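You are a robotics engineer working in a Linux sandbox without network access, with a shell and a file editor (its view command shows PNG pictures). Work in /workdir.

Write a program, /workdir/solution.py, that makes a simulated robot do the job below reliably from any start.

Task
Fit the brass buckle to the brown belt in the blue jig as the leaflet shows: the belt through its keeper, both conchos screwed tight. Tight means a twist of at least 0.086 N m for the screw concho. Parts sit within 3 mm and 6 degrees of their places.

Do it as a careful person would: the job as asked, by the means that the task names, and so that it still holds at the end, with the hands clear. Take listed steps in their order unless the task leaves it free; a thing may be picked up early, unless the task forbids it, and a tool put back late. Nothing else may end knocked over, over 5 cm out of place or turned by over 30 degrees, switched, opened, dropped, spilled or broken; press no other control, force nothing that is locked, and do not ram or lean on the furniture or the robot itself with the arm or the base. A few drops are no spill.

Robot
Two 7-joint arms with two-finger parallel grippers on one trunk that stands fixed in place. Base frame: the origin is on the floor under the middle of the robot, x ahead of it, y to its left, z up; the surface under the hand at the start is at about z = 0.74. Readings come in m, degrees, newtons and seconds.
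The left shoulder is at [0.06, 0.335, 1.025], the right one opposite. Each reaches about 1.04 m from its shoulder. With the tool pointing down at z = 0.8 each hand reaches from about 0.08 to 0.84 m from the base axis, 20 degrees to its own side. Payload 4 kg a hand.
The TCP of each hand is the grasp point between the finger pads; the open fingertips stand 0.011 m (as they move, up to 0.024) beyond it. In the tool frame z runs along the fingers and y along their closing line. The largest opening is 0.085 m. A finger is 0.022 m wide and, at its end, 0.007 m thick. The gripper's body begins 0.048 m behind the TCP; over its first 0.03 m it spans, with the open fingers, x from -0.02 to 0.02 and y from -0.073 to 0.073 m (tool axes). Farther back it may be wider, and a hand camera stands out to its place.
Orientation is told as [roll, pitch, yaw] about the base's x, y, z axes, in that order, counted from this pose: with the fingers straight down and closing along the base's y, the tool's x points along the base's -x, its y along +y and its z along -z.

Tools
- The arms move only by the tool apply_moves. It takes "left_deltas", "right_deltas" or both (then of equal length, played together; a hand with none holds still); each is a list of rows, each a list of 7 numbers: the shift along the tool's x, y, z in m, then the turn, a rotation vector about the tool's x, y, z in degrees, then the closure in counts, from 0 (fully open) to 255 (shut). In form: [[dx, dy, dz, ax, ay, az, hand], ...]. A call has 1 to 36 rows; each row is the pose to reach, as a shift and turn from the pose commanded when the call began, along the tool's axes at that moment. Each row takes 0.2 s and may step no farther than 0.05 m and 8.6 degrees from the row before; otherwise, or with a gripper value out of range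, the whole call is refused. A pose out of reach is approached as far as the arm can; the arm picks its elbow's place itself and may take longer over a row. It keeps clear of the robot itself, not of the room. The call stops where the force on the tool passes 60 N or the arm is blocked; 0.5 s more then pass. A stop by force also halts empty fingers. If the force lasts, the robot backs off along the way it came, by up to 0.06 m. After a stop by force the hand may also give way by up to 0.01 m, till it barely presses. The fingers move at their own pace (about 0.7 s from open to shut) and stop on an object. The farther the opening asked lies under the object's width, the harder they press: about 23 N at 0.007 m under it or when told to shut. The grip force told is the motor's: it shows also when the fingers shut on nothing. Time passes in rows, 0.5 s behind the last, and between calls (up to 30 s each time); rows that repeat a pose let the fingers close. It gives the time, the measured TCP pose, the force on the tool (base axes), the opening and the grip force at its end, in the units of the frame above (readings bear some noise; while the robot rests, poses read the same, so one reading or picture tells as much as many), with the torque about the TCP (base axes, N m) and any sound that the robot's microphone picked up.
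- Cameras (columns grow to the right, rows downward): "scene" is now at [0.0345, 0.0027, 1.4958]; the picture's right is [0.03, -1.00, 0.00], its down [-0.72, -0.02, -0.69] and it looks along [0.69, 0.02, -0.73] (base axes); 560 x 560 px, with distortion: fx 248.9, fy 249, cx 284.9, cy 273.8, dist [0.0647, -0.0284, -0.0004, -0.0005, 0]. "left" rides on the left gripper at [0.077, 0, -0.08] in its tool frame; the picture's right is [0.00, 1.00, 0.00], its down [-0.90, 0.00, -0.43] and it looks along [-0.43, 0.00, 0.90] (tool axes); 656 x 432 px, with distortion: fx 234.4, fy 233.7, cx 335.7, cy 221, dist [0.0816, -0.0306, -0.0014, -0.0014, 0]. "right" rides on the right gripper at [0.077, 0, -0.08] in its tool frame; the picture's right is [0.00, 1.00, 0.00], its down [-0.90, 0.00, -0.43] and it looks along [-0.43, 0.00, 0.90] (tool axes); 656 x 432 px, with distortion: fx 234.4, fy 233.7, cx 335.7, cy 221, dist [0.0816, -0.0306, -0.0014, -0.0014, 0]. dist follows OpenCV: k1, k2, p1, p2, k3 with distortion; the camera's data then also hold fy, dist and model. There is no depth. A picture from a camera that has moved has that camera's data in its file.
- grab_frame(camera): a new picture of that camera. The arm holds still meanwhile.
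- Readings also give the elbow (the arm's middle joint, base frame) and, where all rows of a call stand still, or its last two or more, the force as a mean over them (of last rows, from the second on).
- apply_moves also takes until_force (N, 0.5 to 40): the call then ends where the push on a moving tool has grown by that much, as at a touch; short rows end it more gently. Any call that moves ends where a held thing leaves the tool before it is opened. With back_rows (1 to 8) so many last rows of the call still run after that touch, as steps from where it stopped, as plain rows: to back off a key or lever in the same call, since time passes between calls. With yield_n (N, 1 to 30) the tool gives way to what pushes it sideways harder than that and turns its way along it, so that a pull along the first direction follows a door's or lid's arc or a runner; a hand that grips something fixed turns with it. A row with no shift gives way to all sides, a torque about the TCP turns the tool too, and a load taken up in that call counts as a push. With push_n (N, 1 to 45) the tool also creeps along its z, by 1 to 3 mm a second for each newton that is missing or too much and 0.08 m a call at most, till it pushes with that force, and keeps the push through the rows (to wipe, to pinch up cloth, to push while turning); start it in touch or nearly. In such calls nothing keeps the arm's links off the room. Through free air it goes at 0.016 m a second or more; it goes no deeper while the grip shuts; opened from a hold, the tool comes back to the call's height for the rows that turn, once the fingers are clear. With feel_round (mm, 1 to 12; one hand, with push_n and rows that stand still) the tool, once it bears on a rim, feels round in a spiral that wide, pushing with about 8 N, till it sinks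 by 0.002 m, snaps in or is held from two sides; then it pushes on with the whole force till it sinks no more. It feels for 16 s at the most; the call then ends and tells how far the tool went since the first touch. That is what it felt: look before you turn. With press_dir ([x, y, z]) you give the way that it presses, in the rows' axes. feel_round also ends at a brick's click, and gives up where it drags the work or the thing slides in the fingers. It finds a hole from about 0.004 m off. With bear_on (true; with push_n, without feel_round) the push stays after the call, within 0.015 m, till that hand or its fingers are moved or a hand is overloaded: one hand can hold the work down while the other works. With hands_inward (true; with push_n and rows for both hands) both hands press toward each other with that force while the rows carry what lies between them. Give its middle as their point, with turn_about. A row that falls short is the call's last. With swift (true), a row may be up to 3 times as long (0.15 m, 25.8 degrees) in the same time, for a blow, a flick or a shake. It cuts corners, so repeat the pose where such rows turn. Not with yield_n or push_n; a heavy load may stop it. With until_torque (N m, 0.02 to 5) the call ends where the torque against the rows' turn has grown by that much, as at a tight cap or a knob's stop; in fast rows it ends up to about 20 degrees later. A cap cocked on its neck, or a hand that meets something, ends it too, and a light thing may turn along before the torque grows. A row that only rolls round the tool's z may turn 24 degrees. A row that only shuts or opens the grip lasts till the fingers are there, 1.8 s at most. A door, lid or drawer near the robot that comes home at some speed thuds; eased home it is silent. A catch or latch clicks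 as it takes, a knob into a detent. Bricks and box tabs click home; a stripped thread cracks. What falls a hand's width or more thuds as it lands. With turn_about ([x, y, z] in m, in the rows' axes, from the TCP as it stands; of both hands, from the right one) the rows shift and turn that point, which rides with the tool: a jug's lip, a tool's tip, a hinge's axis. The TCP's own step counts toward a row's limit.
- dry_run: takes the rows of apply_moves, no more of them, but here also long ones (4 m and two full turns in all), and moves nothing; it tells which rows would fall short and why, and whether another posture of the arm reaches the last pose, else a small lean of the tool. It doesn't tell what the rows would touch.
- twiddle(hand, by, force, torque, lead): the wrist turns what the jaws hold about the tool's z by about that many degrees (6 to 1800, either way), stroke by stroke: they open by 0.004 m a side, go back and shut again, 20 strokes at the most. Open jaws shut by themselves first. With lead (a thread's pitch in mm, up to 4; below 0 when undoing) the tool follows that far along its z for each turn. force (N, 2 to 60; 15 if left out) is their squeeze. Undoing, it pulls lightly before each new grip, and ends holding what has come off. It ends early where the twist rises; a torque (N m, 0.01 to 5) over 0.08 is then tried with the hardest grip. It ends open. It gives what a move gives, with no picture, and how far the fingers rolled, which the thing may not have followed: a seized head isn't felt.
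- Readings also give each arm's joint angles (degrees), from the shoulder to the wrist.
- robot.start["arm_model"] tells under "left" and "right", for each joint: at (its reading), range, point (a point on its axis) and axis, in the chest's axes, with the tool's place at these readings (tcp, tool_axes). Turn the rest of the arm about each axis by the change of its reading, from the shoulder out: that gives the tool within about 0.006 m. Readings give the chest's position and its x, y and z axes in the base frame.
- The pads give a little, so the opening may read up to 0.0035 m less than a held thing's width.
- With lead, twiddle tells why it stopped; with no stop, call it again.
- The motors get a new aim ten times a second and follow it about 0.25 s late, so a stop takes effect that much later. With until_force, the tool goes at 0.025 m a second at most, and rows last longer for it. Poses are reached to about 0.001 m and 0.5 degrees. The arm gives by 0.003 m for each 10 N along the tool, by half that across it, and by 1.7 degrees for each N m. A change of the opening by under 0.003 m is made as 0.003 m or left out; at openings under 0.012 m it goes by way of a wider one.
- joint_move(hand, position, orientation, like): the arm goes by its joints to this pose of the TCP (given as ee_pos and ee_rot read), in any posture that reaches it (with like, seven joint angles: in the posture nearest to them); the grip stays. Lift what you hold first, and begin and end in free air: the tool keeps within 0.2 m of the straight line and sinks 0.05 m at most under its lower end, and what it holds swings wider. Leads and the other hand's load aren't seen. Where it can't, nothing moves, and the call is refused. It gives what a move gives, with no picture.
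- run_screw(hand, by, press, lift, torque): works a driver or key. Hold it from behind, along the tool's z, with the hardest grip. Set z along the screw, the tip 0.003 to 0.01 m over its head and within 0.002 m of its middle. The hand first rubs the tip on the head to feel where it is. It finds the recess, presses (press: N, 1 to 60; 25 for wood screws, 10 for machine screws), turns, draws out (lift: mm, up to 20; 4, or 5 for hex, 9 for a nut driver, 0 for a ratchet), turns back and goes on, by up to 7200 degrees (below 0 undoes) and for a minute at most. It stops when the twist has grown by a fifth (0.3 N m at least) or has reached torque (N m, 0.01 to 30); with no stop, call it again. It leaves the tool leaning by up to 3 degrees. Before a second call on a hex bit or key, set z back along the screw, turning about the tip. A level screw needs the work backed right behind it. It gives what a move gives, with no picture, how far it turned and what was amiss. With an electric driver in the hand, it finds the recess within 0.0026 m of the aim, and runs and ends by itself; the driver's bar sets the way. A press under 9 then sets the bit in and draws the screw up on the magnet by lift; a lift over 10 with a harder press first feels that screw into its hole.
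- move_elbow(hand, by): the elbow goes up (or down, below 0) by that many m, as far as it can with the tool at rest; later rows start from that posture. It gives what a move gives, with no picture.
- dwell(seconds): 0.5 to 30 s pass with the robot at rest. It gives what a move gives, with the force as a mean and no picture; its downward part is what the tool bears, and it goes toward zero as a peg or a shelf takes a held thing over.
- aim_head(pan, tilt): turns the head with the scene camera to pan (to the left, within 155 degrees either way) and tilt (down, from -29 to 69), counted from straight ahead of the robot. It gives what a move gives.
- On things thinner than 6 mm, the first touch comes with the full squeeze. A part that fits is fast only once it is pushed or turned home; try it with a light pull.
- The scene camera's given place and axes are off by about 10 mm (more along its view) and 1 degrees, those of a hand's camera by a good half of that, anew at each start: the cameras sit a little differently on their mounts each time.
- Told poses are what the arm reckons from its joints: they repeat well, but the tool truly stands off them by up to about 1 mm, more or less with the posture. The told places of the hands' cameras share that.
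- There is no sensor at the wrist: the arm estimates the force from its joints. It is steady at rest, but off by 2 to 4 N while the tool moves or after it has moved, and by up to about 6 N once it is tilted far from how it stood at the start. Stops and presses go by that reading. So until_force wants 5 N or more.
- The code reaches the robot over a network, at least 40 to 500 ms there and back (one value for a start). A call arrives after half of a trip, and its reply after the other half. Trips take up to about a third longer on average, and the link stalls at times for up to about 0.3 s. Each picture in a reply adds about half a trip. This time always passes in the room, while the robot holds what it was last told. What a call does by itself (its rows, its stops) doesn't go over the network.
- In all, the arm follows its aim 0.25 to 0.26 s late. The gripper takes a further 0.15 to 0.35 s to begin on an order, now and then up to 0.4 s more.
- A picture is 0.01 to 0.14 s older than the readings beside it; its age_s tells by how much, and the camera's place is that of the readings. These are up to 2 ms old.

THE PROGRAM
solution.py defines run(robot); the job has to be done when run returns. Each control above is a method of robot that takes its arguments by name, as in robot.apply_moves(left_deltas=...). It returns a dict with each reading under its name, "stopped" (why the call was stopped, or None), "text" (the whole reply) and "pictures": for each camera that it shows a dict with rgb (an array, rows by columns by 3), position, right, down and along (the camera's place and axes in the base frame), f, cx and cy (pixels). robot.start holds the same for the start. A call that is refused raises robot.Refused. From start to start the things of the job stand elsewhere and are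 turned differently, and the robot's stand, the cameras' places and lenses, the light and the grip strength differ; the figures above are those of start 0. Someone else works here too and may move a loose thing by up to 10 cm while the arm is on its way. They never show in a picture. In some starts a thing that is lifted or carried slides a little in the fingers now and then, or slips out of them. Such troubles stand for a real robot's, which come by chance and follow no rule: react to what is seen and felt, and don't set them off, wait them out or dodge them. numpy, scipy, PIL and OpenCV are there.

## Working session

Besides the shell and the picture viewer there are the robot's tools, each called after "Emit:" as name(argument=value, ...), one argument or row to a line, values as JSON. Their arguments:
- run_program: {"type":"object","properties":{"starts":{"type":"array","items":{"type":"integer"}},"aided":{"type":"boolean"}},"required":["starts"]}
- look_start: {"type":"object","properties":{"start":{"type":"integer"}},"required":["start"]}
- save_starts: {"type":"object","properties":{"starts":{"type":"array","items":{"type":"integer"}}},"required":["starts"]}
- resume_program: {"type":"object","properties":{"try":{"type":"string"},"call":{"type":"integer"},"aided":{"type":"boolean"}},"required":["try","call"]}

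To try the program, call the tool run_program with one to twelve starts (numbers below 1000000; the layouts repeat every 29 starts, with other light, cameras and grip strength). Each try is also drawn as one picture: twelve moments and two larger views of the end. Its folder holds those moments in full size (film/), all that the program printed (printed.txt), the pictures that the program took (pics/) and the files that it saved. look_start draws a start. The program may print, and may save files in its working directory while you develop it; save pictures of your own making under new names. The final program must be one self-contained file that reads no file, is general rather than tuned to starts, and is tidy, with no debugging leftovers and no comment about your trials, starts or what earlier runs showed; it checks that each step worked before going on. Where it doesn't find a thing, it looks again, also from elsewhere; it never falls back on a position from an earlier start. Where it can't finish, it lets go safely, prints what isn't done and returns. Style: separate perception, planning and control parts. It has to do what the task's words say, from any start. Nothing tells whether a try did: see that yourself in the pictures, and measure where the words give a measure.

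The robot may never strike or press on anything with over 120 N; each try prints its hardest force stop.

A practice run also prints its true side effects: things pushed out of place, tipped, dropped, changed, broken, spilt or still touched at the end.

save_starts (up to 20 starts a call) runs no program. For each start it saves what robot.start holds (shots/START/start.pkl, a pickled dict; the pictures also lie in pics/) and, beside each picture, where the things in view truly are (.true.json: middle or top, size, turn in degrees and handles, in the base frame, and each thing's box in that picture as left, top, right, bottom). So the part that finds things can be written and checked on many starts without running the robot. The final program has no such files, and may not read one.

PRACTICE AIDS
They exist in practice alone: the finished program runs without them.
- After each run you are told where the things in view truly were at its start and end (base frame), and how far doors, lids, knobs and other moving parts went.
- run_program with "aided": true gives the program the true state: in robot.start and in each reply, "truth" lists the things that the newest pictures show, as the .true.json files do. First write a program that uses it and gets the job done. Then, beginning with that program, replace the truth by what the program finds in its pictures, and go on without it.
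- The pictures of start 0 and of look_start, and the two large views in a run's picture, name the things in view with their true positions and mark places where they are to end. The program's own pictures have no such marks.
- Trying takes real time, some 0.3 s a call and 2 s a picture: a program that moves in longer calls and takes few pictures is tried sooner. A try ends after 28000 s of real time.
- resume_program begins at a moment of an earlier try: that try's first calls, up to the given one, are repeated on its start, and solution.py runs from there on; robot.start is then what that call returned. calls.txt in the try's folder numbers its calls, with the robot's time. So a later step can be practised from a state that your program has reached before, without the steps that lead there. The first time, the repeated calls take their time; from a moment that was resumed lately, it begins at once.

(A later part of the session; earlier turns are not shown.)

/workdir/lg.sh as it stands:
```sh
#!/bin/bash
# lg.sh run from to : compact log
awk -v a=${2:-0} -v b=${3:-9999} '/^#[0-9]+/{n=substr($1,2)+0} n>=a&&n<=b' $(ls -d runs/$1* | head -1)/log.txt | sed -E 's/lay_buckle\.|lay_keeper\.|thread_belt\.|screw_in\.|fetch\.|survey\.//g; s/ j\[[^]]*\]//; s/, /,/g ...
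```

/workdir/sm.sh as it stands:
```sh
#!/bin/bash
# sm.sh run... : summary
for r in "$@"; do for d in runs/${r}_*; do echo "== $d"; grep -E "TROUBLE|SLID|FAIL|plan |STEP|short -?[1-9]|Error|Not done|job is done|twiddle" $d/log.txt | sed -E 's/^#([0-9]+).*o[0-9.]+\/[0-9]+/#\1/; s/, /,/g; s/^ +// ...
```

View /workdir/runs/031_start6/film.png

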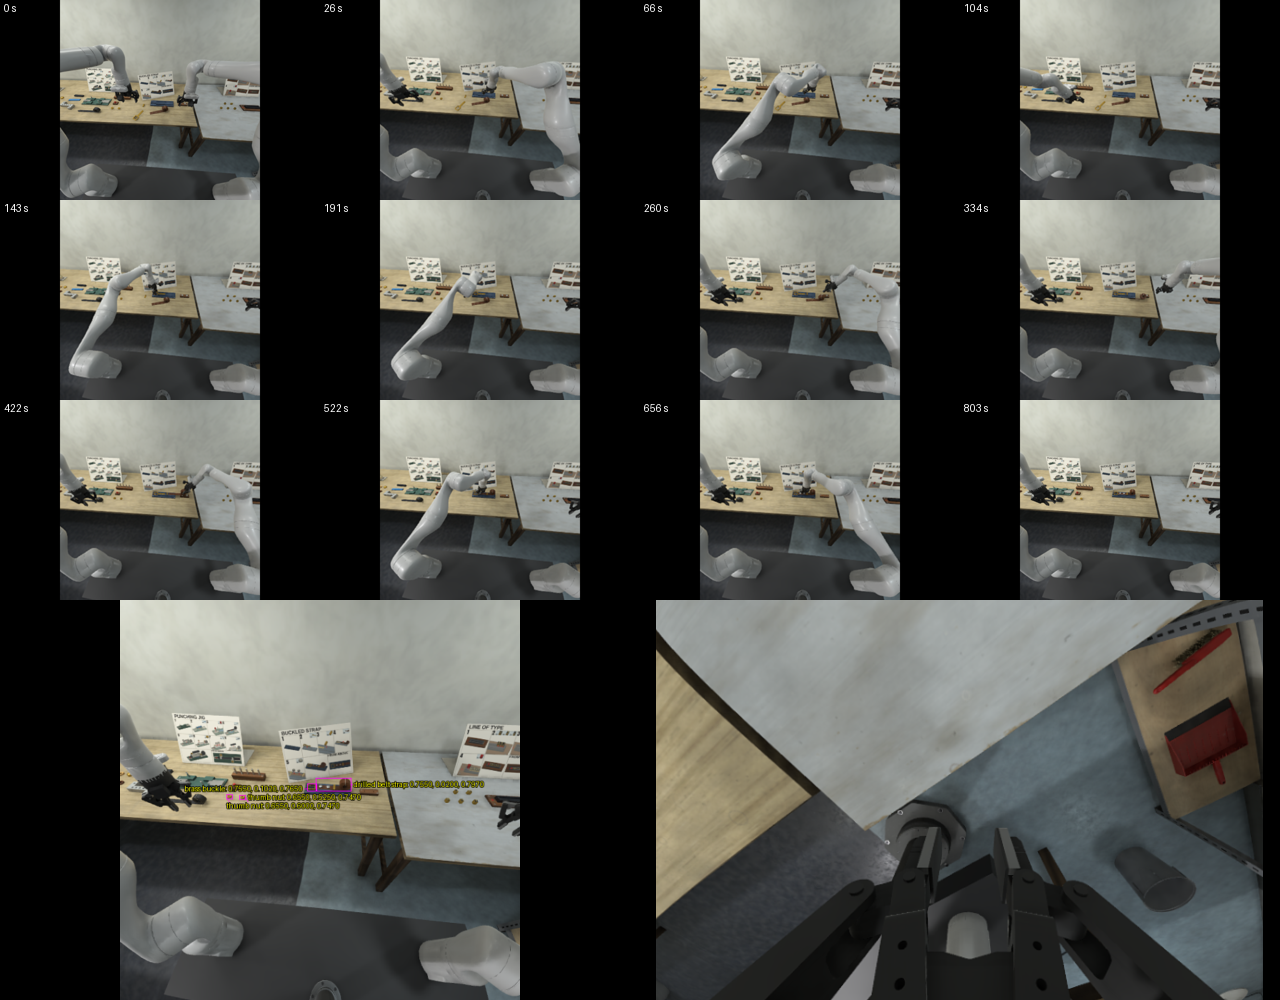

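```bash
cd /workdir; W=215 ./lg.sh 031_start12 88 175 | grep -v "^stopped\|fit  jig" | cut -c1-215; grep -E "^#(13[3-9])" runs/031_start12/log.txt | grep -o "j\[[^]]*\]"
```

```text
#88 218s r move_on.pick.travel [555.1,-50.2,843.4] [-0.1,40.2,-67.0] F[0.0,-3.0,0.2] o50.4/0
     fit  belt m0.99 c0.95 [525.7,18.0,739.5] h-66.8 t0.2 moved 0.7/0.2 | true [0.526,0.019] z0.74 h-67.0 t0
     again [525.7,18.0,739.5] h-66.8 t0.2 | true [0.526,0.019] z0.74 h-67.0 t0
#90 219s r move_on.pick.move [555.2,-50.3,843.8] [0.0,40.2,-67.0] F[0.1,-3.1,0.0] o50.4/0
#91 224s r move_on.pick.feel [554.8,-49.5,781.7] [-0.1,40.2,-67.0] F[-1.9,-3.2,1.5] o49.9/0
     short -0.4
#93 227s r move_on.carry.move [555.2,-49.3,800.4] [0.0,40.2,-66.7] F[0.3,-2.9,-1.2] o32.0/28
     held belt m0.81 [526.1,17.7,758.0] h-66.9 t0.3 d[-0.8,-0.1,-0.1] | true [0.526,0.019] z0.758 h-67.0 t0
#95 230s r move_on.carry.travel [581.8,-121.5,831.3] [0.0,37.7,-79.8] F[-1.4,-3.1,-1.3] o0.0/20 stopped in row 9 (right hand): the held thing left the tool; the commanded pose is now the measured one
!!! TROUBLE at 95: stopped in row 9 (right hand): the held thing left the tool; the commanded pose is now the measured one
=== STEP after call 95: recover
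#96 231s r recover.free_hand [581.9,-121.3,831.3] [0.1,37.6,-79.7] F[0.0,-2.9,-0.7] o0.0/21
#98 234s r recover.free_hand.rise.move [582.2,-121.3,861.6] [0.2,37.6,-79.7] F[-1.4,-2.0,0.4] o9.9/0
=== STEP after call 98: hunt belt
#100 240s r hunt.sight.view_of.travel [491.6,-92.7,866.7] [-0.1,19.9,-151.3] F[0.1,-1.8,0.4] o60.5/0
     search belt 0.91 [529.7,-13.1,740.0] h-73.3 t0.0;
     fit  belt m0.91 c0.96 [529.9,-13.3,739.9] h-73.2 t0.1 moved 0.3/0.2 | true [0.53,-0.013] z0.74 h-73.0 t0
     FAIL belt m0.57 c0.70 [530.6,-15.4,740.2] h107.3 t0.0 moved 2.9/0.6 | true [0.53,-0.013] z0.74 h-73.0 t0
=== STEP after call 101: review
#102 243s r review.view_of.travel [628.3,14.5,876.7] [-0.1,19.8,-148.7] F[-0.4,-2.1,-0.6] o60.5/0
     fit  buckle m0.84 c0.94 [705.5,101.2,760.5] h-90.2 t0.0 moved 0.3/0.1 | true [0.705,0.102] z0.76 h-90.0 t0
     fit  keeper m0.95 c0.88 [704.0,13.0,761.5] h-90.6 t0.0 moved 1.9/0.8 | true [0.704,0.012] z0.761 h89.0 t0
=== STEP after call 103: move_on belt
     plan belt FINAL[r f107 p33 r0 w32/50 c0.6 d0 [529.9,-13.4,740.0] h-73.2 t0.0][r f90 p33 r0 w32/50 c0.5 d0 [704.6,20.3,764.6] h-90.3 t0.0] 0s
#105 250s r move_on.pick.travel [550.6,-82.9,844.1] [0.5,33.2,-73.0] F[-1.0,-3.4,-1.2] o50.4/0
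     fit  belt m0.99 c0.96 [529.5,-13.7,739.5] h-73.1 t0.2 moved 0.7/0.2 | true [0.53,-0.013] z0.74 h-73.0 t0
     again [529.5,-13.7,739.5] h-73.1 t0.2 | true [0.53,-0.013] z0.74 h-73.0 t0
#107 252s r move_on.pick.move [551.7,-83.3,844.2] [-0.2,32.8,-73.3] F[-0.9,-3.5,-0.2] o50.4/0
#108 257s r move_on.pick.feel [550.8,-83.5,782.5] [-0.1,33.1,-73.3] F[-0.3,-2.9,0.3] o50.4/0
     short -0.3
#110 260s r move_on.carry.move [550.3,-83.6,801.0] [-0.1,33.1,-73.3] F[-1.2,-1.3,-1.0] o32.0/28
     held belt m0.78 [529.0,-14.2,758.3] h-73.3 t0.3 d[-0.4,-0.1,0.0] | true [0.529,-0.013] z0.758 h-73.0 t0
#112 265s r move_on.carry.travel [703.3,-174.5,836.5] [-0.1,28.9,-90.2] F[-1.2,-1.9,-0.2] o0.0/23 stopped in row 18 (right hand): the held thing left the tool; the commanded pose is now the measured one
!!! TROUBLE at 112: stopped in row 18 (right hand): the held thing left the tool; the commanded pose is now the measured one
=== STEP after call 112: recover
#113 266s r recover.free_hand [703.2,-174.6,836.5] [0.1,28.9,-90.2] F[-1.5,-2.3,-0.4] o0.0/22
#115 270s r recover.free_hand.rise.move [703.2,-174.5,866.4] [0.1,28.9,-90.2] F[-0.9,-1.0,-1.3] o9.9/0
=== STEP after call 115: hunt belt
#117 276s r hunt.sight.view_of.travel [620.0,-132.5,865.3] [0.0,19.9,-160.4] F[-0.8,-1.1,1.0] o60.8/0
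     search belt 0.81 [649.8,-83.8,740.0] h-86.7 t0.0;
     FAIL belt m0.53 c0.94 [649.0,-83.9,740.3] h-85.3 t0.1 moved 0.9/1.4 | true [0.652,-0.104] z0.736 h-86.0 t9
     FAIL belt m0.42 c0.75 [649.7,-82.6,740.3] h94.9 t0.2 moved 0.7/1.6 | true [0.652,-0.104] z0.736 h-86.0 t9
     leads [(0.08,[651.0,-93.0])]
#119 280s r hunt.sight.views_round.view_of.travel [555.1,-131.8,943.7] [-0.1,19.9,-158.2] F[-1.1,-0.4,0.3] o60.8/0
#121 283s r hunt.sight.views_round.view_of.travel [597.4,-265.1,939.2] [-0.1,19.9,-158.2] F[-1.3,-1.3,-0.7] o60.8/0
#123 285s r hunt.sight.views_round.view_of.travel [488.8,-157.7,917.2] [0.0,20.1,-158.2] F[1.6,-2.5,-0.1] o60.8/0
#125 288s r hunt.sight.views_round.view_of.travel [493.8,-5.0,939.3] [0.0,20.1,-158.2] F[1.5,-0.6,-0.7] o60.8/0
     FAIL belt m0.19 c0.08 [704.3,-104.8,787.9] h-90.2 t3.7 moved 1.4/0.4 | true [0.652,-0.104] z0.736 h-86.0 t9
     fit  belt m0.70 c0.95 [652.5,-99.2,750.5] h-86.1 t10.1 moved 2.0/2.5 | true [0.652,-0.104] z0.736 h-86.0 t9
     fit  belt m0.70 c0.95 [652.7,-100.4,749.9] h-86.3 t8.7 moved 3.2/1.0 | true [0.652,-0.104] z0.736 h-86.0 t9
     fit  belt m0.71 c0.95 [652.4,-99.4,751.0] h-86.2 t9.9 moved 0.4/2.1 | true [0.652,-0.104] z0.736 h-86.0 t9
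     fit  belt m0.66 c0.94 [652.1,-99.5,750.4] h-86.3 t10.5 moved 1.5/1.6 | true [0.652,-0.104] z0.736 h-86.0 t9
=== STEP after call 126: move_on belt
     plan belt STAGE[r f94 p1 r-0 w32/50 c0.2 d0 [652.4,-99.4,751.0] h-86.2 t9.9][r f90 p-9 r0 w32/50 c0.2 d0 [540.0,69.8,740.0] h-90.0 t0.0] 6s
#128 317s r move_on.pick.travel [658.2,-170.9,840.3] [-0.4,1.0,-86.1] F[0.7,0.0,-0.1] o50.9/0
     fit  belt m0.92 c0.98 [651.8,-100.5,751.2] h-86.2 t9.8 moved 1.2/0.3 | true [0.652,-0.104] z0.736 h-86.0 t9
     again [651.8,-100.5,751.2] h-86.2 t9.8 | true [0.652,-0.104] z0.736 h-86.0 t9
#130 318s r move_on.pick.move [657.4,-171.9,841.7] [-0.3,0.6,-86.1] F[0.9,-0.5,0.3] o50.9/0
#131 323s r move_on.pick.feel [656.3,-172.7,783.6] [-0.4,0.5,-86.1] F[-0.8,-1.3,0.2] o50.9/0
     short -0.4
#133 326s r move_on.lay_down.carry.move [656.6,-172.7,802.0] [-0.3,0.9,-86.1] F[-0.5,-1.6,-0.8] o32.0/27
     held belt m0.94 [651.4,-100.8,768.9] h-86.5 t9.7 d[-0.5,0.1,-0.1] | true [0.652,-0.104] z0.754 h-86.0 t9
#135 330s r move_on.lay_down.carry.travel [542.9,7.1,817.3] [0.6,-8.8,-89.9] F[-3.6,-4.3,28.9] o32.0/28
!!! TROUBLE at 135: the right arm fell short
the right arm fell short
=== STEP after call 135: recover
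#136 332s r recover.free_hand [543.0,7.1,817.3] [0.7,-8.8,-89.8] F[-3.4,-4.2,28.9] o32.0/28
#137 336s r recover.free_hand.lay_down.carry.move [541.0,5.2,817.5] [0.3,-8.8,-89.7] F[1.8,0.0,3.1] o32.0/27
!!! TROUBLE at 137: the right arm fell short
the right arm fell short
#138 338s r recover.free_hand.touch_down.feel [540.9,5.0,817.6] [0.1,-9.0,-89.7] F[0.4,-0.7,1.4] o32.0/28 stopped in row 6 (right hand): force
#139 340s r recover.free_hand.touch_down.feel [540.9,4.7,817.6] [0.1,-9.0,-89.7] F[0.2,-1.2,0.5] o32.0/28 stopped in row 5 (right hand): force
     short 32.7
#141 343s r recover.free_hand.rise.move [541.0,3.9,847.2] [0.1,-8.9,-89.7] F[-0.7,-1.3,-1.0] o41.6/0
=== STEP after call 141: hunt belt
#143 348s r hunt.sight.view_of.travel [472.4,13.6,867.5] [-0.3,19.8,-140.3] F[0.2,-2.7,-0.4] o60.8/0
     search belt 0.88 [539.2,59.3,740.0] h-90.6 t0.0; 0.60 [540.3,38.7,740.0] h92.0 t0.0;
     fit  belt m0.96 c0.93 [539.5,58.8,740.2] h-90.0 t0.1 moved 0.7/0.6 | true [0.54,0.06] z0.74 h-90.0 t0
     FAIL belt m0.33 c0.67 [540.2,57.0,739.8] h90.0 t0.0 moved 3.0/0.6 | true [0.54,0.06] z0.74 h-90.0 t0
     FAIL belt m0.38 c0.74 [540.3,42.6,739.8] h90.2 t0.0 moved 3.8/1.8 | true [0.54,0.06] z0.74 h-90.0 t0
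     fit  belt m0.96 c0.93 [539.5,58.8,740.2] h-90.0 t0.2 moved 20.6/2.0 | true [0.54,0.06] z0.74 h-90.0 t0
=== STEP after call 144: review
#145 352s r review.view_of.travel [629.3,14.2,877.0] [0.0,20.0,-148.8] F[0.6,0.1,0.5] o60.8/0
     fit  buckle m0.84 c0.94 [705.6,101.0,760.4] h-90.3 t0.0 moved 0.1/0.0 | true [0.705,0.102] z0.76 h-90.0 t0
     fit  keeper m0.96 c0.88 [704.1,12.8,761.5] h-90.7 t0.0 moved 0.1/0.1 | true [0.704,0.012] z0.761 h89.0 t0
=== STEP after call 146: move_on belt
     plan belt FINAL[r f90 p40 r0 w32/50 c0.7 d0 [539.5,58.7,740.0] h-90.0 t0.0][r f90 p40 r-0 w32/50 c0.6 d0 [704.7,20.0,764.6] h-90.3 t0.1] 0s
#148 358s r move_on.pick.travel [538.9,-14.4,842.8] [0.1,40.1,-89.8] F[-1.2,-4.2,-0.1] o49.6/0
     fit  belt m0.90 c0.95 [539.5,58.9,739.5] h-89.9 t0.2 moved 0.6/0.2 | true [0.54,0.06] z0.74 h-90.0 t0
     again [539.5,58.9,739.5] h-89.9 t0.2 | true [0.54,0.06] z0.74 h-90.0 t0
#150 360s r move_on.pick.move [540.3,-15.7,844.3] [0.2,40.1,-89.8] F[-0.7,-3.2,0.3] o49.6/0
#151 365s r move_on.pick.feel [539.6,-15.2,782.3] [0.1,40.1,-89.8] F[0.0,-4.0,2.0] o49.6/0
     short 0.2
#153 368s r move_on.carry.move [539.2,-14.9,800.2] [-0.2,40.1,-90.0] F[0.0,-2.6,-1.1] o32.0/28
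     held belt m0.79 [538.6,59.1,757.8] h-90.0 t0.6 d[0.0,-0.1,-0.1] | true [0.539,0.06] z0.758 h-90.0 t0
#155 370s r move_on.carry.travel [540.6,-16.4,858.0] [-0.2,40.1,-90.1] F[-0.9,-3.3,-0.3] o0.0/23 stopped in row 5 (right hand): the held thing left the tool; the commanded pose is now the measured one
!!! TROUBLE at 155: stopped in row 5 (right hand): the held thing left the tool; the commanded pose is now the measured one
=== STEP after call 155: recover
#156 372s r recover.free_hand [540.6,-16.3,858.0] [-0.2,40.1,-90.1] F[-1.4,-3.2,-0.6] o0.0/23
#158 375s r recover.free_hand.rise.move [540.9,-16.2,888.0] [-0.2,40.1,-90.1] F[-0.4,-2.9,-1.0] o9.9/0
=== STEP after call 158: hunt belt
#160 381s r hunt.sight.view_of.travel [471.6,2.6,866.8] [0.1,20.3,-141.2] F[1.6,-1.2,0.1] o60.8/0
     search belt 0.88 [539.6,53.4,740.0] h-90.7 t0.0; 0.59 [539.0,34.7,740.0] h90.7 t0.0;
     fit  belt m0.95 c0.93 [539.0,53.5,740.3] h-91.1 t0.2 moved 0.7/0.5 | true [0.539,0.055] z0.74 h-91.0 t0
     FAIL belt m0.26 c0.67 [539.6,50.0,739.8] h89.0 t0.0 moved 3.9/0.3 | true [0.539,0.055] z0.74 h-91.0 t0
     FAIL belt m0.36 c0.72 [539.6,38.4,739.6] h89.3 t0.0 moved 3.8/1.4 | true [0.539,0.055] z0.74 h-91.0 t0
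     fit  belt m0.96 c0.93 [539.0,53.5,740.3] h-91.1 t0.2 moved 19.3/1.8 | true [0.539,0.055] z0.74 h-91.0 t0
=== STEP after call 161: review
#162 385s r review.view_of.travel [629.0,13.7,876.2] [-0.1,19.8,-148.8] F[1.2,-1.8,0.9] o60.8/0
     fit  buckle m0.85 c0.94 [705.4,101.0,760.5] h-90.2 t0.0 moved 0.1/0.0 | true [0.705,0.102] z0.76 h-90.0 t0
     fit  keeper m0.90 c0.87 [703.9,12.8,761.6] h-90.6 t0.0 moved 0.1/0.1 | true [0.704,0.012] z0.761 h89.0 t0
=== STEP after call 163: move_on belt
     plan belt FINAL[r f89 p33 r0 w32/50 c0.6 d0 [539.0,53.3,740.0] h-91.1 t0.0][r f90 p33 r-0 w32/50 c0.5 d0 [704.5,20.1,764.6] h-90.3 t0.1] 0s
#165 391s r move_on.pick.travel [537.9,-19.4,843.8] [0.1,32.9,-90.8] F[-0.9,-3.4,-0.2] o49.6/0
     fit  belt m0.85 c0.96 [539.0,53.5,739.6] h-91.0 t0.2 moved 0.4/0.2 | true [0.539,0.055] z0.74 h-91.0 t0
     again [539.0,53.5,739.6] h-91.0 t0.2 | true [0.539,0.055] z0.74 h-91.0 t0
#167 392s r move_on.pick.move [537.6,-19.3,844.2] [0.1,33.3,-91.2] F[0.5,-3.4,0.2] o49.6/0
#168 398s r move_on.pick.feel [537.4,-19.9,782.5] [0.1,33.2,-91.2] F[-0.3,-1.7,1.9] o49.6/0
     short -0.2
#170 401s r move_on.carry.move [537.2,-19.5,800.4] [0.2,33.2,-91.2] F[-0.2,-2.4,-2.4] o32.0/28
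     held belt m0.76 [538.3,54.0,757.1] h-91.2 t0.4 d[-0.0,0.4,0.0] | true [0.538,0.055] z0.758 h-91.0 t0
#172 406s r move_on.carry.travel [704.8,-176.0,837.7] [0.2,29.2,-90.0] F[-0.2,-0.6,-0.4] o32.0/28
     held belt m0.75 [704.5,-107.6,784.6] h-90.3 t6.2 d[-1.6,2.2,-2.4] | true [0.705,-0.104] z0.765 h-90.0 t8
#174 408s r move_on.line_up.move [705.1,-175.1,825.1] [0.1,31.8,-89.9] F[-0.7,-2.1,0.8] o32.0/28
     held belt m0.87 [705.0,-105.4,772.1] h-90.2 t4.6 d[-1.4,1.5,-1.0] | true [0.705,-0.102] z0.764 h-90.0 t5
j[2, 58, -28, 64, 25, 64, 65]
j[29, 56, -21, 64, 26, 70, 37]
j[29, 56, -21, 64, 26, 70, 37]
j[29, 56, -22, 65, 26, 70, 37]
j[29, 56, -22, 65, 26, 70, 37]
j[29, 56, -22, 65, 26, 70, 37]
```

```bash
cd /workdir; W=130 ./sm.sh 031 | grep -v "^FAIL \(belt\|buckle\) m0.[0-6]\|short -[12]\.\|STEP" | sed 's/fingers rolled/fr/; s/stopped: the twist.*/TIGHT/' | cut -c1-130 | grep -v "^plan \(first\|second\) concho FINAL"; grep -h "heard" runs/031*/log.txt | cut -c1-80
```

```text
== runs/031_start12
FAIL jig m0.50 c0.99 [711.0,48.1,737.4] h89.6 t1.9 moved 3.6/1.9
FAIL jig m0.43 c0.99 [704.9,38.8,737.8] h89.6 t1.9 moved 5.6/1.9
plan buckle FINAL[l f61 p12 r0 w46/64 c0.3 d0 [685.1,351.8,740.0] h60.5 t0.0][l f-90 p12 r0 w46/64 c0.3 d0 [704.5,101.5,760.0] h-9
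FAIL keeper m0.64 c0.93 [769.6,190.3,740.5] h36.3 t0.0 moved 0.8/1.6 | true [0.771,0.191] z0.74 h-144.0 t0
plan keeper FINAL[l f36 p12 r0 w39/57 c0.2 d0 [770.4,190.3,740.0] h36.1 t0.0][l f-90 p12 r0 w39/57 c0.5 d0 [704.5,12.4,761.3] h-90
plan belt FINAL[r f113 p40 r0 w32/50 c0.7 d0 [526.0,17.6,740.0] h-67.0 t0.0][r f90 p40 r0 w32/50 c0.6 d0 [704.6,20.7,764.6] h-90.1
!!! TROUBLE at 95: stopped in row 9 (right hand): the held thing left the tool; the commanded pose is now the measured one
plan belt FINAL[r f107 p33 r0 w32/50 c0.6 d0 [529.9,-13.4,740.0] h-73.2 t0.0][r f90 p33 r0 w32/50 c0.5 d0 [704.6,20.3,764.6] h-90.
!!! TROUBLE at 112: stopped in row 18 (right hand): the held thing left the tool; the commanded pose is now the measured one
plan belt STAGE[r f94 p1 r-0 w32/50 c0.2 d0 [652.4,-99.4,751.0] h-86.2 t9.9][r f90 p-9 r0 w32/50 c0.2 d0 [540.0,69.8,740.0] h-90.0
!!! TROUBLE at 135: the right arm fell short
!!! TROUBLE at 137: the right arm fell short
short 32.7
plan belt FINAL[r f90 p40 r0 w32/50 c0.7 d0 [539.5,58.7,740.0] h-90.0 t0.0][r f90 p40 r-0 w32/50 c0.6 d0 [704.7,20.0,764.6] h-90.3
!!! TROUBLE at 155: stopped in row 5 (right hand): the held thing left the tool; the commanded pose is now the measured one
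plan belt FINAL[r f89 p33 r0 w32/50 c0.6 d0 [539.0,53.3,740.0] h-91.1 t0.0][r f90 p33 r-0 w32/50 c0.5 d0 [704.5,20.1,764.6] h-90.3
held concho m0.61 SLID [705.4,91.3,778.3] h29.8 t0.5 d[-0.5,0.4,0.0] | true [0.706,0.092] z0.771 h-60.0 t0
plan screwing ('left',10,-20,120)
short 1.8
#234 fr: 1.0 strokes: 2 TIGHT
plan screwing ('left',10,-24,120)
short 1.8
#274 fr: 2.0 strokes: 2 TIGHT
The job is done.
== runs/031_start13
FAIL jig m0.32 c0.88 [700.6,103.7,740.2] h-90.2 t2.7 moved 2.4/2.8
FAIL jig m0.48 c0.93 [703.4,101.3,740.9] h89.7 t0.6 moved 1.9/0.6
FAIL jig m0.50 c0.93 [703.4,100.9,741.1] h89.8 t0.6 moved 2.0/1.0
plan buckle FINAL[l f-14 p12 r0 w46/64 c0.4 d0 [633.4,353.9,740.0] h-13.9 t0.0][l f-90 p12 r0 w46/64 c0.3 d0 [705.2,153.2,759.9] h
plan keeper FINAL[l f-11 p12 r0 w39/57 c0.2 d0 [743.7,379.6,740.0] h-11.4 t0.0][l f-90 p12 r-0 w39/57 c0.3 d0 [705.6,64.0,761.3] h
short 1.0
plan belt FINAL[r f80 p33 r0 w32/50 c0.6 d0 [513.6,59.7,740.0] h-100.0 t0.0][r f90 p33 r0 w32/50 c0.5 d0 [705.3,72.7,764.4] h-89.8
!!! TROUBLE at 126: stopped in row 7 (left hand): the held thing left the tool; the commanded pose is now the measured one
plan screwing ('left',10,-16,120)
short 3.2
#181 fr: 2.0 strokes: 2 TIGHT
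plan screwing ('left',10,-20,120)
short 3.1
#221 fr: 20.0 strokes: 2
#228 fr: 2.0 strokes: 2 TIGHT
The job is done.
== runs/031_start6
plan buckle FINAL[l f-28 p12 r0 w46/64 c0.7 d0 [582.5,286.0,740.0] h-28.2 t0.0][l f-90 p12 r0 w46/64 c1.0 d0 [754.7,100.6,760.0] h
FAIL keeper m0.62 c0.77 [714.0,261.9,740.3] h86.7 t0.1 moved 0.5/4.0 | true [0.714,0.263] z0.74 h82.0 t0
FAIL keeper m0.63 c0.77 [714.0,261.9,740.3] h86.7 t0.1 moved 0.6/4.0 | true [0.714,0.263] z0.74 h82.0 t0
plan keeper FINAL[l f82 p28 r0 w39/57 c0.5 d0 [714.4,262.7,740.0] h82.2 t0.0][l f-90 p28 r0 w39/57 c1.3 d0 [754.5,11.0,761.5] h-90
short 1.1
plan belt FINAL[r f107 p40 r0 w32/50 c0.6 d0 [636.7,76.6,740.0] h-73.2 t0.0][r f90 p40 r0 w32/50 c0.8 d0 [754.5,19.3,764.5] h-89.9
!!! TROUBLE at 104: stopped in row 19 (right hand): the held thing left the tool; the commanded pose is now the measured one
plan belt FINAL[r f98 p40 r0 w32/50 c0.6 d0 [690.5,-78.4,740.0] h-82.1 t0.0][r f90 p40 r0 w32/50 c0.8 d0 [754.5,19.3,764.5] h-89.9
!!! TROUBLE at 127: stopped in row 10 (right hand): the held thing left the tool; the commanded pose is now the measured one
plan belt STAGE[r f1 p1 r0 w64/82 c0.0 d0 [695.8,-104.3,754.3] h-88.7 t61.6][r f-30 p63 r0 w64/82 c3.7 d0 [599.9,69.8,740.0] h-120
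plan belt FINAL[r f60 p33 r0 w32/50 c1.1 d0 [600.6,69.4,740.0] h-119.9 t0.0][r f90 p33 r-0 w32/50 c1.0 d0 [754.9,20.9,764.2] h-89.
held concho m0.60 SLID [755.6,92.0,777.4] h29.9 t0.3 d[-1.7,0.2,0.3] | true [0.756,0.092] z0.77 h-62.0 t1
plan screwing ('left',18,-19,100)
short 2.9
#226 fr: 2.0 strokes: 2 TIGHT
plan screwing ('right',26,29,80)
short 1.6
#269 fr: 1.0 strokes: 2 TIGHT
!!! TROUBLE at 272: the right arm fell short
The job is done.
== runs/031_start7
plan buckle FINAL[l f-33 p0 r0 w46/64 c0.1 d0 [557.7,232.5,740.0] h146.6 t0.0][l f90 p0 r0 w46/64 c0.3 d0 [706.0,101.8,760.0] h-90
FAIL keeper m0.67 c0.95 [676.4,296.8,739.7] h86.6 t0.0 moved 0.3/1.4 | true [0.675,0.296] z0.74 h88.0 t0
plan keeper FINAL[l f-93 p12 r0 w39/57 c0.4 d0 [676.1,296.8,740.0] h-92.7 t0.0][l f-90 p12 r-0 w39/57 c0.6 d0 [705.9,11.3,761.2] h
plan belt FINAL[r f98 p40 r0 w32/50 c0.7 d0 [564.8,-13.5,740.0] h-81.6 t0.0][r f90 p40 r0 w32/50 c0.6 d0 [706.1,20.9,764.6] h-90.0
plan screwing ('left',10,-20,120)
short 2.7
#162 fr: 2.0 strokes: 2 TIGHT
plan screwing ('left',10,-24,120)
short 2.3
#200 fr: 2.0 strokes: 2 TIGHT
The job is done.
== runs/031_start8
FAIL jig m0.34 c0.87 [699.3,101.1,735.6] h-89.8 t2.9 moved 5.8/3.0
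FAIL jig m0.50 c0.92 [702.9,102.1,740.9] h90.3 t0.7 moved 2.3/0.7
FAIL jig m0.50 c0.92 [702.9,102.2,740.8] h90.2 t0.7 moved 2.3/0.8
FAIL jig m0.50 c0.95 [703.6,100.6,740.8] h90.1 t0.8 moved 1.7/0.8
FAIL jig m0.50 c0.95 [703.5,100.7,741.0] h90.0 t1.0 moved 1.6/2.2
plan buckle FINAL[l f-36 p0 r0 w46/64 c0.1 d0 [538.7,258.8,740.0] h-36.1 t0.0][l f-90 p0 r0 w46/64 c0.2 d0 [705.5,152.3,760.0] h-9
FAIL keeper m0.51 c0.93 [614.8,372.8,740.2] h151.8 t0.0 moved 0.3/0.2 | true [0.614,0.373] z0.74 h-28.0 t0
plan keeper FINAL[l f-28 p12 r0 w39/57 c0.2 d0 [615.0,373.0,740.0] h-27.8 t0.0][l f-90 p12 r-0 w39/57 c0.3 d0 [705.5,62.9,761.1] h
FAIL belt m0.70 c0.91 [548.8,73.3,739.4] h-78.0 t0.1 moved 1.1/0.7 | true [0.549,0.074] z0.74 h-78.0 t0
plan belt FINAL[r f102 p40 r0 w32/50 c0.6 d0 [548.8,73.3,740.0] h-78.0 t0.0][r f90 p40 r0 w32/50 c0.6 d0 [705.4,71.5,764.3] h-90.0
short 1.1
plan screwing ('left',10,-16,120)
short 2.1
#163 fr: 2.0 strokes: 2 TIGHT
held concho m0.51 SLID [706.0,99.4,790.7] h30.2 t1.1 d[1.9,-0.5,-1.1] | true [0.705,0.099] z0.783 h-60.0 t0
plan screwing ('left',10,-20,120)
short 2.0
#204 fr: 1.0 strokes: 2 TIGHT
The job is done.
== runs/031_start9
plan buckle FINAL[l f2 p0 r0 w46/64 c0.0 d0 [560.6,357.5,740.0] h-177.9 t0.0][l f90 p0 r0 w46/64 c0.3 d0 [705.2,102.0,760.0] h-90.
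plan keeper FINAL[r f-7 p12 r0 w39/57 c0.3 d0 [521.2,167.7,740.0] h-6.9 t0.0][r f90 p12 r0 w39/57 c0.8 d0 [705.2,11.5,760.9] h89.9
plan belt FINAL[r f84 p33 r0 w32/50 c2.1 d0 [504.3,-10.2,740.0] h-96.4 t0.0][r f90 p33 r-0 w32/50 c0.5 d0 [705.4,20.9,764.0] h-90.
plan screwing ('left',10,-20,120)
short 2.1
#147 fr: 1.0 strokes: 2 TIGHT
plan screwing ('left',10,-24,120)
short 2.0
#186 fr: 1.0 strokes: 2 TIGHT
The job is done.
```

```bash
cd /workdir; cat src/d_find.py src/e_recognise.py
```

```text
# ============================================================== perception: finding things

score_of = itemgetter(0)


def paint(body, camera, pixels, size):
    """A picture of a body from its corners' pixels: 1 for its own colour, 2 where it mirrors the table."""
    canvas, shape, origin = np.zeros(size, np.uint8), body.shape, apply(inverse(body.pose), camera)
    ends = np.cumsum([len(prism.corners) for prism in shape.prisms])
    outlines = np.split(np.round(pixels * 16).astype(np.int32), ends[:-1])
    for index in np.argsort(-np.linalg.norm([prism.middle - origin for prism in shape.prisms], axis=1)):
        prism, outline = shape.prisms[index], outlines[index]
        cv2.fillConvexPoly(canvas, cv2.convexHull(outline), 1 + (prism.stuff == WOOD), shift=4)
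        if prism.stuff == WOOD:
            ray, count = unit(prism.middle - origin), len(outline) // 2
            normals = prism.normals[:count]
            mirrored = (ray - 2 * (normals @ ray)[:, None] * normals) @ body.pose[2, :3]
            for face in np.flatnonzero((normals @ ray < 0) & (mirrored > 0)):
                ahead = (face + 1) % count
                cv2.fillConvexPoly(canvas, outline[[face, ahead, ahead + count, face + count]], 1, shift=4)
    return canvas


def stencil(view, body, zoom):
    """A body's outline as a kernel that scores 1 where just that outline is filled, and its corner's pixel."""
    pixels, inside = view.project(body.corners, margin=-150)
    if not inside.all():
        return None, None
    camera = view.pose[:3, 3]
    rim = int(np.ceil(zoom * max(2.5, 4 * MM * view.focal[0] / np.linalg.norm(body.middle - camera))))
    corner = pixels.min(0) - (rim + 1) / zoom
    pixels = (pixels - corner) * zoom
    canvas = paint(body, camera, pixels, np.ceil(pixels.max(0)).astype(int)[::-1] + rim + 2)
    filled, empty = canvas == 1, canvas == 0
    ring = empty & (cv2.distanceTransform(np.uint8(empty), cv2.DIST_L2, 3) <= rim)
    return (filled / max(filled.sum(), 1) - ring / ring.sum()).astype(np.float32), corner


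def slide(view, evidence, body, leeway):
    """Moves a body level, by up to a leeway, to where its outline covers the evidence best: score and pose."""
    middle = body.middle
    scale = view.focal[0] / np.linalg.norm(middle - view.pose[:3, 3])
    zoom = 55 / (body.shape.radius * scale)
    kernel, corner = stencil(view, body, zoom)
    if kernel is None:
        return -1.0, body.pose
    spare = int(np.ceil(leeway * scale * zoom))
    window = np.c_[np.eye(2) / zoom, corner - spare / zoom]
    patch = cv2.warpAffine(evidence, window, tuple(np.add(kernel.shape[::-1], 2 * spare).tolist()),
                           flags=cv2.INTER_LINEAR | cv2.WARP_INVERSE_MAP, borderValue=0.5)
    _, score, _, spot = cv2.minMaxLoc(cv2.matchTemplate(patch, kernel, cv2.TM_CCORR))
    pixel = view.project(middle, margin=-150)[0] + (np.array(spot) - spare) / zoom
    return score, pose(view.at_height(pixel, middle[2]) - middle) @ body.pose


def blobs(view, evidence, shape, height, area):
    """The patches of evidence that may be a shape lying at a height: their places, lengths and misfits in size."""
    count, _, stats, centres = cv2.connectedComponentsWithStats((evidence > 0.6).astype(np.uint8))
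    for index in range(1, count):
        spot = view.at_height(centres[index], height)
        pixel = np.linalg.norm(spot - view.pose[:3, 3]) / view.focal[0]
        extent, filled = stats[index, 2:4].max() * pixel, stats[index, 4] * pixel ** 2
        if area(spot) and 0.45 * shape.radius < extent < 0.6 and stats[index, 4] >= 5:
            excess = np.log([shape.radius ** 2 / filled, (extent / (2.4 * shape.radius)) ** 2])
            yield spot, extent, np.maximum(excess, 0).sum()


def search(view, evidence, shape, period, area):
    """Where a shape may lie flat on the table, best first, as (score, pose).

    period is the turn after which it looks the same, and area is a test on places."""
    found = []
    for spot, extent, _ in blobs(view, evidence, shape, TABLE + shape.middle[2], area):
        start = Body(shape, pose(spot - shape.middle))
        leeway = min(max(0.5 * shape.radius, 0.5 * extent), 0.1)
        best = max((slide(view, evidence, start.turned(turn("z", angle)), leeway) for angle in range(0, period, 12)),
                   key=score_of)
        for step in (4.0, 1.3) if best[0] > 0.25 else ():
            best = max((slide(view, evidence, Body(shape, best[1]).turned(turn("z", side * step)), 0.15 * shape.radius)
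                        for side in range(-2, 3)), key=score_of)
        found.append(best)
    return sorted(found, key=score_of, reverse=True)


def place(views, evidences, body, leeway):
    """Slides a body onto the evidence in several views and puts it where the lines of sight meet: score and pose."""
    scores, poses = zip(*(slide(view, evidence, body, leeway) for view, evidence in zip(views, evidences)))
    scores, origins = np.maximum(scores, 0.01), np.array([view.pose[:3, 3] for view in views])
    rays = unit(np.array([apply(where, body.shape.middle) for where in poses]) - origins)
    across, weights = np.eye(3) - rays[:, :, None] * rays[:, None], scores ** 2
    for _ in range(3):
        pull = across * weights[:, None, None] + 1e-6 * np.eye(3)
        point = np.linalg.solve(pull.sum(0), np.einsum("nij,nj->i", pull, origins))
        misses = np.linalg.norm(np.einsum("nij,nj->ni", across, point - origins), axis=1)
        agreement = 1 / (1 + (misses / (3 * MM + 0.05 * body.shape.radius)) ** 2)
        weights = (scores * agreement) ** 2
    return np.mean(scores * agreement), pose(point - body.middle) @ body.pose


class Likeness:
    """Scores a pose of a shape near a spot by how well it explains the colours in several views."""

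    def __init__(self, views, evidences, shape, spot, known):
        self.shape, self.windows = shape, []
        for view, evidence in zip(views, evidences):
            distance = np.linalg.norm(spot - view.pose[:3, 3])
            zoom = 36 * distance / view.focal[0] / shape.radius
            corner = view.project(spot, margin=-150)[0] - 100 / zoom
            pixels = corner + grid(np.arange(200), np.arange(200)) / zoom
            depth, _, behind, _ = (array.reshape(200, 200, -1)[..., 0]
                                   for array in view.cast([*view.screens, *known], pixels.reshape(-1, 2)))
            in_sight = (pixels >= 0).all(2) & (pixels < view.rgb.shape[1::-1]).all(2)
            in_sight &= depth > distance - shape.radius - 10 * MM
            colours, sure = view.sample(pixels, view.tints)[..., :2], view.sample(pixels, evidence) > 0.9
            core = sure & (np.linalg.norm(grid(np.arange(200), np.arange(200)) - 100, axis=2) < 36)
            if core.sum() < 30:
                continue
            colour, own = np.median(colours[core], axis=0), np.full((200, 200), 0.5)
            for stuff in set(behind.ravel()) - {shape.stuff, UNKNOWN}:
                ground = (behind == stuff) & ~sure
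                span = np.median(colours[ground], axis=0) - colour if ground.any() else np.zeros(2)
                if span @ span > 0.08 ** 2:
                    own[behind == stuff] = np.clip(1 - (colours[behind == stuff] - colour) @ span / (span @ span), 0, 1)
            own = np.clip(4 * own - 2, -1, 1)
            gains = [np.zeros_like(own), own, np.where(behind == WOOD, 0.35 * own + 0.25, own)]
            self.windows.append((view, corner, zoom, np.array(gains) * in_sight))

    def __call__(self, where):
        total, corners = 0.0, apply(where, self.shape.corners)
        for view, corner, zoom, gains in self.windows:
            pixels, inside = view.project(corners, margin=-150)
            if inside.all():
                canvas = paint(Body(self.shape, where), view.pose[:3, 3], (pixels - corner) * zoom, gains.shape[1:])
                total += gains[1][canvas == 1].sum() + gains[2][canvas == 2].sum()
        return total / 1000 / max(len(self.windows), 2) - max(TABLE - 2 * MM - corners[:, 2].min(), 0) / (40 * MM)

    def climb(self, poses):
        """The best poses that small random changes of these lead to, best first, as (score, pose)."""
        middle, scales = self.shape.middle, np.repeat([0.08 * self.shape.radius, 0.2], 3)
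        trials, chance = [(self(where), where) for where in poses], np.random.default_rng(0)
        for keep, steps, size in ((30, 30, 1.0), (14, 60, 0.6), (6, 100, 0.3), (4, 100, 0.12)):
            trials = sorted(trials, key=score_of, reverse=True)[:keep]
            for index, _ in product(range(len(trials)), range(steps)):
                twist = size * scales * chance.normal(size=6) * (chance.random(6) < 0.5)
                where = trials[index][1] @ pose(middle) @ from_twist(twist) @ pose(-middle)
                trials[index] = max(trials[index], (self(where), where), key=score_of)
        return sorted(trials, key=score_of, reverse=True)


@dataclass
class Fit:
    """A pose drawn onto a picture's edges; match is the share of the expected edges that were found on it."""
    pose: np.ndarray
    covariance: np.ndarray
    match: float


def fit(views, body, others, spread, frame=None, slack=3 * MM):
    """Draws a body onto its edges in some pictures.

    spread tells how far it may be off, as shifts (mm) and turns (degrees) in a frame, by default the base's
    axes at the body's middle; slack is how far from the outline the edges are first looked for."""
    frame = pose(body.middle) if frame is None else frame
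    # The last unknown is by how many pixels blur and glare make the outline swell.
    prior = np.r_[np.array(spread[:3]) * MM, np.radians(spread[3:]), 0.3] ** -2.0
    widest = max(slack * views[0].focal[0] / np.linalg.norm(body.middle - views[0].pose[:3, 3]), 2.0)
    state, local = np.zeros(7), inverse(frame) @ body.pose
    for reach in np.r_[widest, np.geomspace(widest, 1.5, 3 + int(widest / 2)), 1.5]:
        moved = frame @ from_twist(state[:6])
        weight, pull, matched, expected = np.diag(prior), prior * state, 0, 0
        for view in views:
            edges = find_edges(view, Body(body.shape, moved @ local), [*view.screens, *others], reach, reach <= 3)
            to_camera = inverse(view.pose) @ moved
            points = apply(local, body.shape.points[edges.index])
            seen = apply(to_camera, points)
            errors = edges.errors(seen) + state[6] * edges.outward
            slopes = edges.planes / np.linalg.norm(seen, axis=1, keepdims=True) @ to_camera[:3, :3]
            slopes = np.c_[slopes, np.cross(points, slopes), edges.outward]
            # Neighbouring edge points err alike, so a picture counts as a few dozen readings at most.
            trust = edges.weights / (1 + (errors / (0.3 * reach)) ** 2) / 0.3 ** 2 / max(1.0, len(errors) / 40)
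            weight, pull = weight + slopes.T @ (slopes * trust[:, None]), pull + slopes.T @ (trust * errors)
            matched, expected = matched + (np.abs(errors) < 0.9).sum(), expected + edges.expected
        state = state - np.linalg.solve(weight, pull)
    return Fit(frame @ from_twist(state[:6]) @ local, np.linalg.inv(weight)[:6, :6], matched / max(expected, 15))


def filling(views, body, others):
    """The share of a body's visible outline that has its material's colour; 0 if hardly any is in sight."""
    shares = []
    for view in views:
        pixels, inside = view.project(body.points)
        if inside.sum() >= 10:
            pixels = grid(*np.linspace(pixels[inside].min(0), pixels[inside].max(0), 70).T)
            _, _, stuff, owner = view.cast([body, *view.screens, *others], pixels.reshape(-1, 2))
            own = (owner == 0) & (stuff == body.shape.stuff)
            shares.extend(view.sample(pixels, view.share(body.shape.stuff)).ravel()[own])
    return float(np.mean(shares)) if len(shares) > 30 else 0.0


def solve_mount(sightings, jig, doubt):
    """How a camera really sits on its mount and where the jig stands, from the jig as seen in several views.

    sightings are (view, fit in the jig's frame); doubt is how far the given jig may be off sideways.
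    Also gives the middling error of the sightings, in their own standard deviations."""
    wobble = np.diag(np.r_[[0.45 * MM] * 3, np.radians([0.1] * 3)] ** 2)
    items = [(view.told, inverse(view.pose) @ seen.pose,
              np.linalg.inv(np.linalg.cholesky(seen.covariance + wobble))) for view, seen in sightings]
    spread = np.r_[[8 * MM] * 3, np.radians([1.0] * 3), doubt, doubt, 0.7 * MM, doubt / 0.2]
    level = shift(*jig[:2, 3], TABLE) @ turn("z", heading(jig))

    def poses(values):
        values = values * spread
        return from_twist(values[:6]), level @ from_twist(np.r_[values[6:9], 0, 0, values[9]])

    def errors(values):
        mount, place = poses(values)
        return np.concatenate([values] + [whiten @ to_twist(inverse(place) @ told @ mount @ seen)
                                          for told, seen, whiten in items])

    result = least_squares(errors, np.zeros(10), loss="soft_l1", f_scale=1.5)
    return (*poses(result.x), np.median(np.abs(result.fun[10:])))


# ============================================================== perception: telling what is where

FLAT = (4, 4, 0.7, 0.2, 0.2, 6)             # spreads for fit: a thing that lies level at a known height,
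LOOSE = (4, 4, 3, 4, 4, 6)                  # one that may rest on something,
NESTED = (2, 2, 0.4, 0.2, 0.2, 2)           # one that lies in its nest,
NUDGED = (2, 2, 0.2, 0.1, 0.1, 0.1)         # a round one that stands upright,
PINCHED = (1, 0.3, 0.5, 0.3, 0.8, 0.5)      # one between the pads (tool axes),
SLID = (4, 0.3, 3, 0.3, 5, 0.7)             # the same once it has slid there,
STEADY = (1.5, 1.5, 1.2, 0.25, 0.25, 0.3)   # a fixture that has been measured before,
UNMEASURED = (8, 8, 12, 1.2, 1.2, 3)        # and the jig through a camera whose mount is not known yet

match_of = attrgetter("match")


def on_table(spot):
    return 0.35 < spot[0] < 0.95 and abs(spot[1]) < 0.75


def near(middle, radius):
    """A test for the places on the table that lie within a radius."""
    return lambda spot: on_table(spot) and np.linalg.norm(spot[:2] - middle[:2]) < radius


def confirmed(views, body, others, spread, frame=None, slack=3 * MM, least=0.55):
    """The fit of a body that is expected at its pose, or None if edges and colour do not bear it out."""
    found = fit(views, body, others, spread, frame, slack)
    if found.match < 0.75:
        found = max(found, fit(views, Body(body.shape, found.pose), others, spread, frame, slack), key=match_of)
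    return found if found.match >= least and filling(views, Body(body.shape, found.pose), others) > 0.4 else None


def best_fit(fits):
    return max(filter(None, fits), key=match_of, default=None)


def end_for_end(body):
    return body, body.turned(turn("z", 180))


def find_jig(view):
    """The fit of the jig wherever it stands in a hand camera's picture, or None."""
    return best_fit(confirmed([view], body, [], UNMEASURED, body.pose, 8 * MM)
                    for score, guess in search(view, view.evidence(BLUE), JIG, 180, on_table)[:1] if score > 0.45
                    for body in end_for_end(Body(JIG, guess)))


def find_flat(view, shape, period, area, known, least=0.7):
    """The fit of a thing that lies flat on the table in a hand camera's picture, or None."""
    found = search(view, view.evidence(shape.stuff, known), shape, period, area)
    return best_fit(confirmed([view], body, known, FLAT, least=least)
                    for score, guess in found[:3] if score > 0.4
                    for body in end_for_end(Body(shape, guess))[:period // 180])


def tumbles(views, shape, spot, attitudes, known):
    """A scorer for a shape near a spot, and the poses at which it fits the views best in each of some attitudes."""
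    evidences = [view.evidence(shape.stuff, known) for view in views]
    start, leeway = Body(shape, pose(spot - shape.middle)), 12 * MM + 0.5 * shape.radius
    poses = [place(views, evidences, start.turned(attitude), leeway)[1] for attitude in attitudes]
    return Likeness(views, evidences, shape, spot, known), poses


def find_tumbled(views, expected, spot, attitudes, known):
    """The pose of a thing that lies near a spot, as expected or any other way, or None."""
    likeness, poses = tumbles(views, expected.shape, spot, attitudes, known)
    bodies = [expected] + [Body(expected.shape, where) for _, where in likeness.climb(poses)]
    found = best_fit(confirmed(views, body, known, LOOSE, least=0.45) for body in bodies)
    return found.pose if found else None


def upside_down(concho):
    return concho @ shift(z=7.5 * MM) @ turn("x", 180)


def shows_wrong_face(views, concho):
    """Whether a concho at this pose would show its plain underside where the views show its chased top, or so."""
    face = concho if tilt(concho) < 90 else upside_down(concho)
    ring = apply(face, np.vstack([np.c_[circle(radius), np.full(24, 7.5)] for radius in (5.5, 7, 8.5)]) * MM)
    mottles = [np.ptp(np.percentile(view.sample(view.project(ring)[0][None], view.tints)[..., 2], (15, 85)))
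               for view in views if unit(view.pose[:3, 3] - face[:3, 3]) @ face[:3, 2] > 0.6]
    return bool(mottles) and face[2, 2] > 0.5 and (np.median(mottles) < 0.2) == (tilt(concho) < 90)


def find_concho(views, spot, attitudes, known):
    """The pose of a concho that lies near a spot, spun so that its y axis is level, or None."""
    likeness, poses = tumbles(views, CONCHO, spot, attitudes, known)
    trials = likeness.climb(poses)
    if shows_wrong_face(views, trials[0][1]):
        trials = likeness.climb([upside_down(where) for _, where in trials])
    score, seen = trials[0]
    lean = turn("z", np.degrees(np.arctan2(seen[1, 2], seen[0, 2]))) @ turn("y", tilt(seen))
    return pose(seen[:3, 3]) @ lean if score > 1.5 else None


def find_again(view, body, others):
    """The pose of a thing that should still lie as it was found, or None."""
    found = confirmed([view], body, others, NUDGED if body.shape is CONCHO else FLAT, least=0.5)
    if body.shape is CONCHO and not (found and tilt(body.pose) < 1):
        score, where = slide(view, view.evidence(STEEL, others), body, 12 * MM)
        return where if score > 0.25 else None
    return found.pose if found else None


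def find_held(view, shape, tool, in_hand, others):
    """The pose of a thing between the fingers, also if it has slid or swung there, or None.

    A small thing's swing does not show in its outline, so only its slide is looked for."""
    pads, expected = tool @ shift(z=15 * MM), tool @ in_hand
    found = fit([view], Body(shape, expected), others, PINCHED, pads)
    if found.match < 0.7:
        if shape.radius > 30 * MM:
            moves, spread, slack = [turn("y", swing) for swing in (0, 7, -7, 15, -15)], SLID, 6 * MM
        else:
            moves, spread, slack = [shift(x * MM) for x in (2.5, -2.5, 5, -5, 8, -8)], PINCHED, 2 * MM
        fits = [fit([view], Body(shape, pads @ move @ inverse(pads) @ expected), others, spread, pads, slack)
                for move in moves]
        near_pads = [trial for trial in fits if offset(pads, trial.pose @ inverse(expected) @ pads)[0] < 12 * MM]
        best = max(near_pads, key=match_of, default=found)
        found = best if best.match > found.match + 0.15 else found
    return found.pose if found.match > (0.2 if shape is CONCHO else 0.4) else None


class Clutter:
    """Where a picture shows neither bare table nor a known body."""
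    CORNER, STEP = np.array([0.25, -0.8]), 4 * MM

    def __init__(self, view, known):
        spots = self.CORNER + self.STEP * grid(np.arange(200), np.arange(400))
        pixels, inside = view.project(np.dstack([spots, np.full(spots.shape[:2], TABLE)]))
        taken = ndimage.binary_opening(~inside | (view.sample(pixels, view.share(WOOD)) < 0.5), np.ones((2, 2)))
        explained = view.sample(pixels, view.covered(known).astype(np.float32)) > 0.5
        taken &= ~ndimage.binary_dilation(explained, iterations=5)
        self.distances = ndimage.distance_transform_edt(~taken) * self.STEP

    def room(self, points):
        """The least distance, seen from above, between these points and any clutter."""
        cells = (points[:, :2] - self.CORNER) / self.STEP
        return ndimage.map_coordinates(self.distances, cells.T[::-1], order=0, mode="nearest").min(initial=1.0)

    def covers(self, spot):
        return self.room(spot[None]) < self.STEP
```

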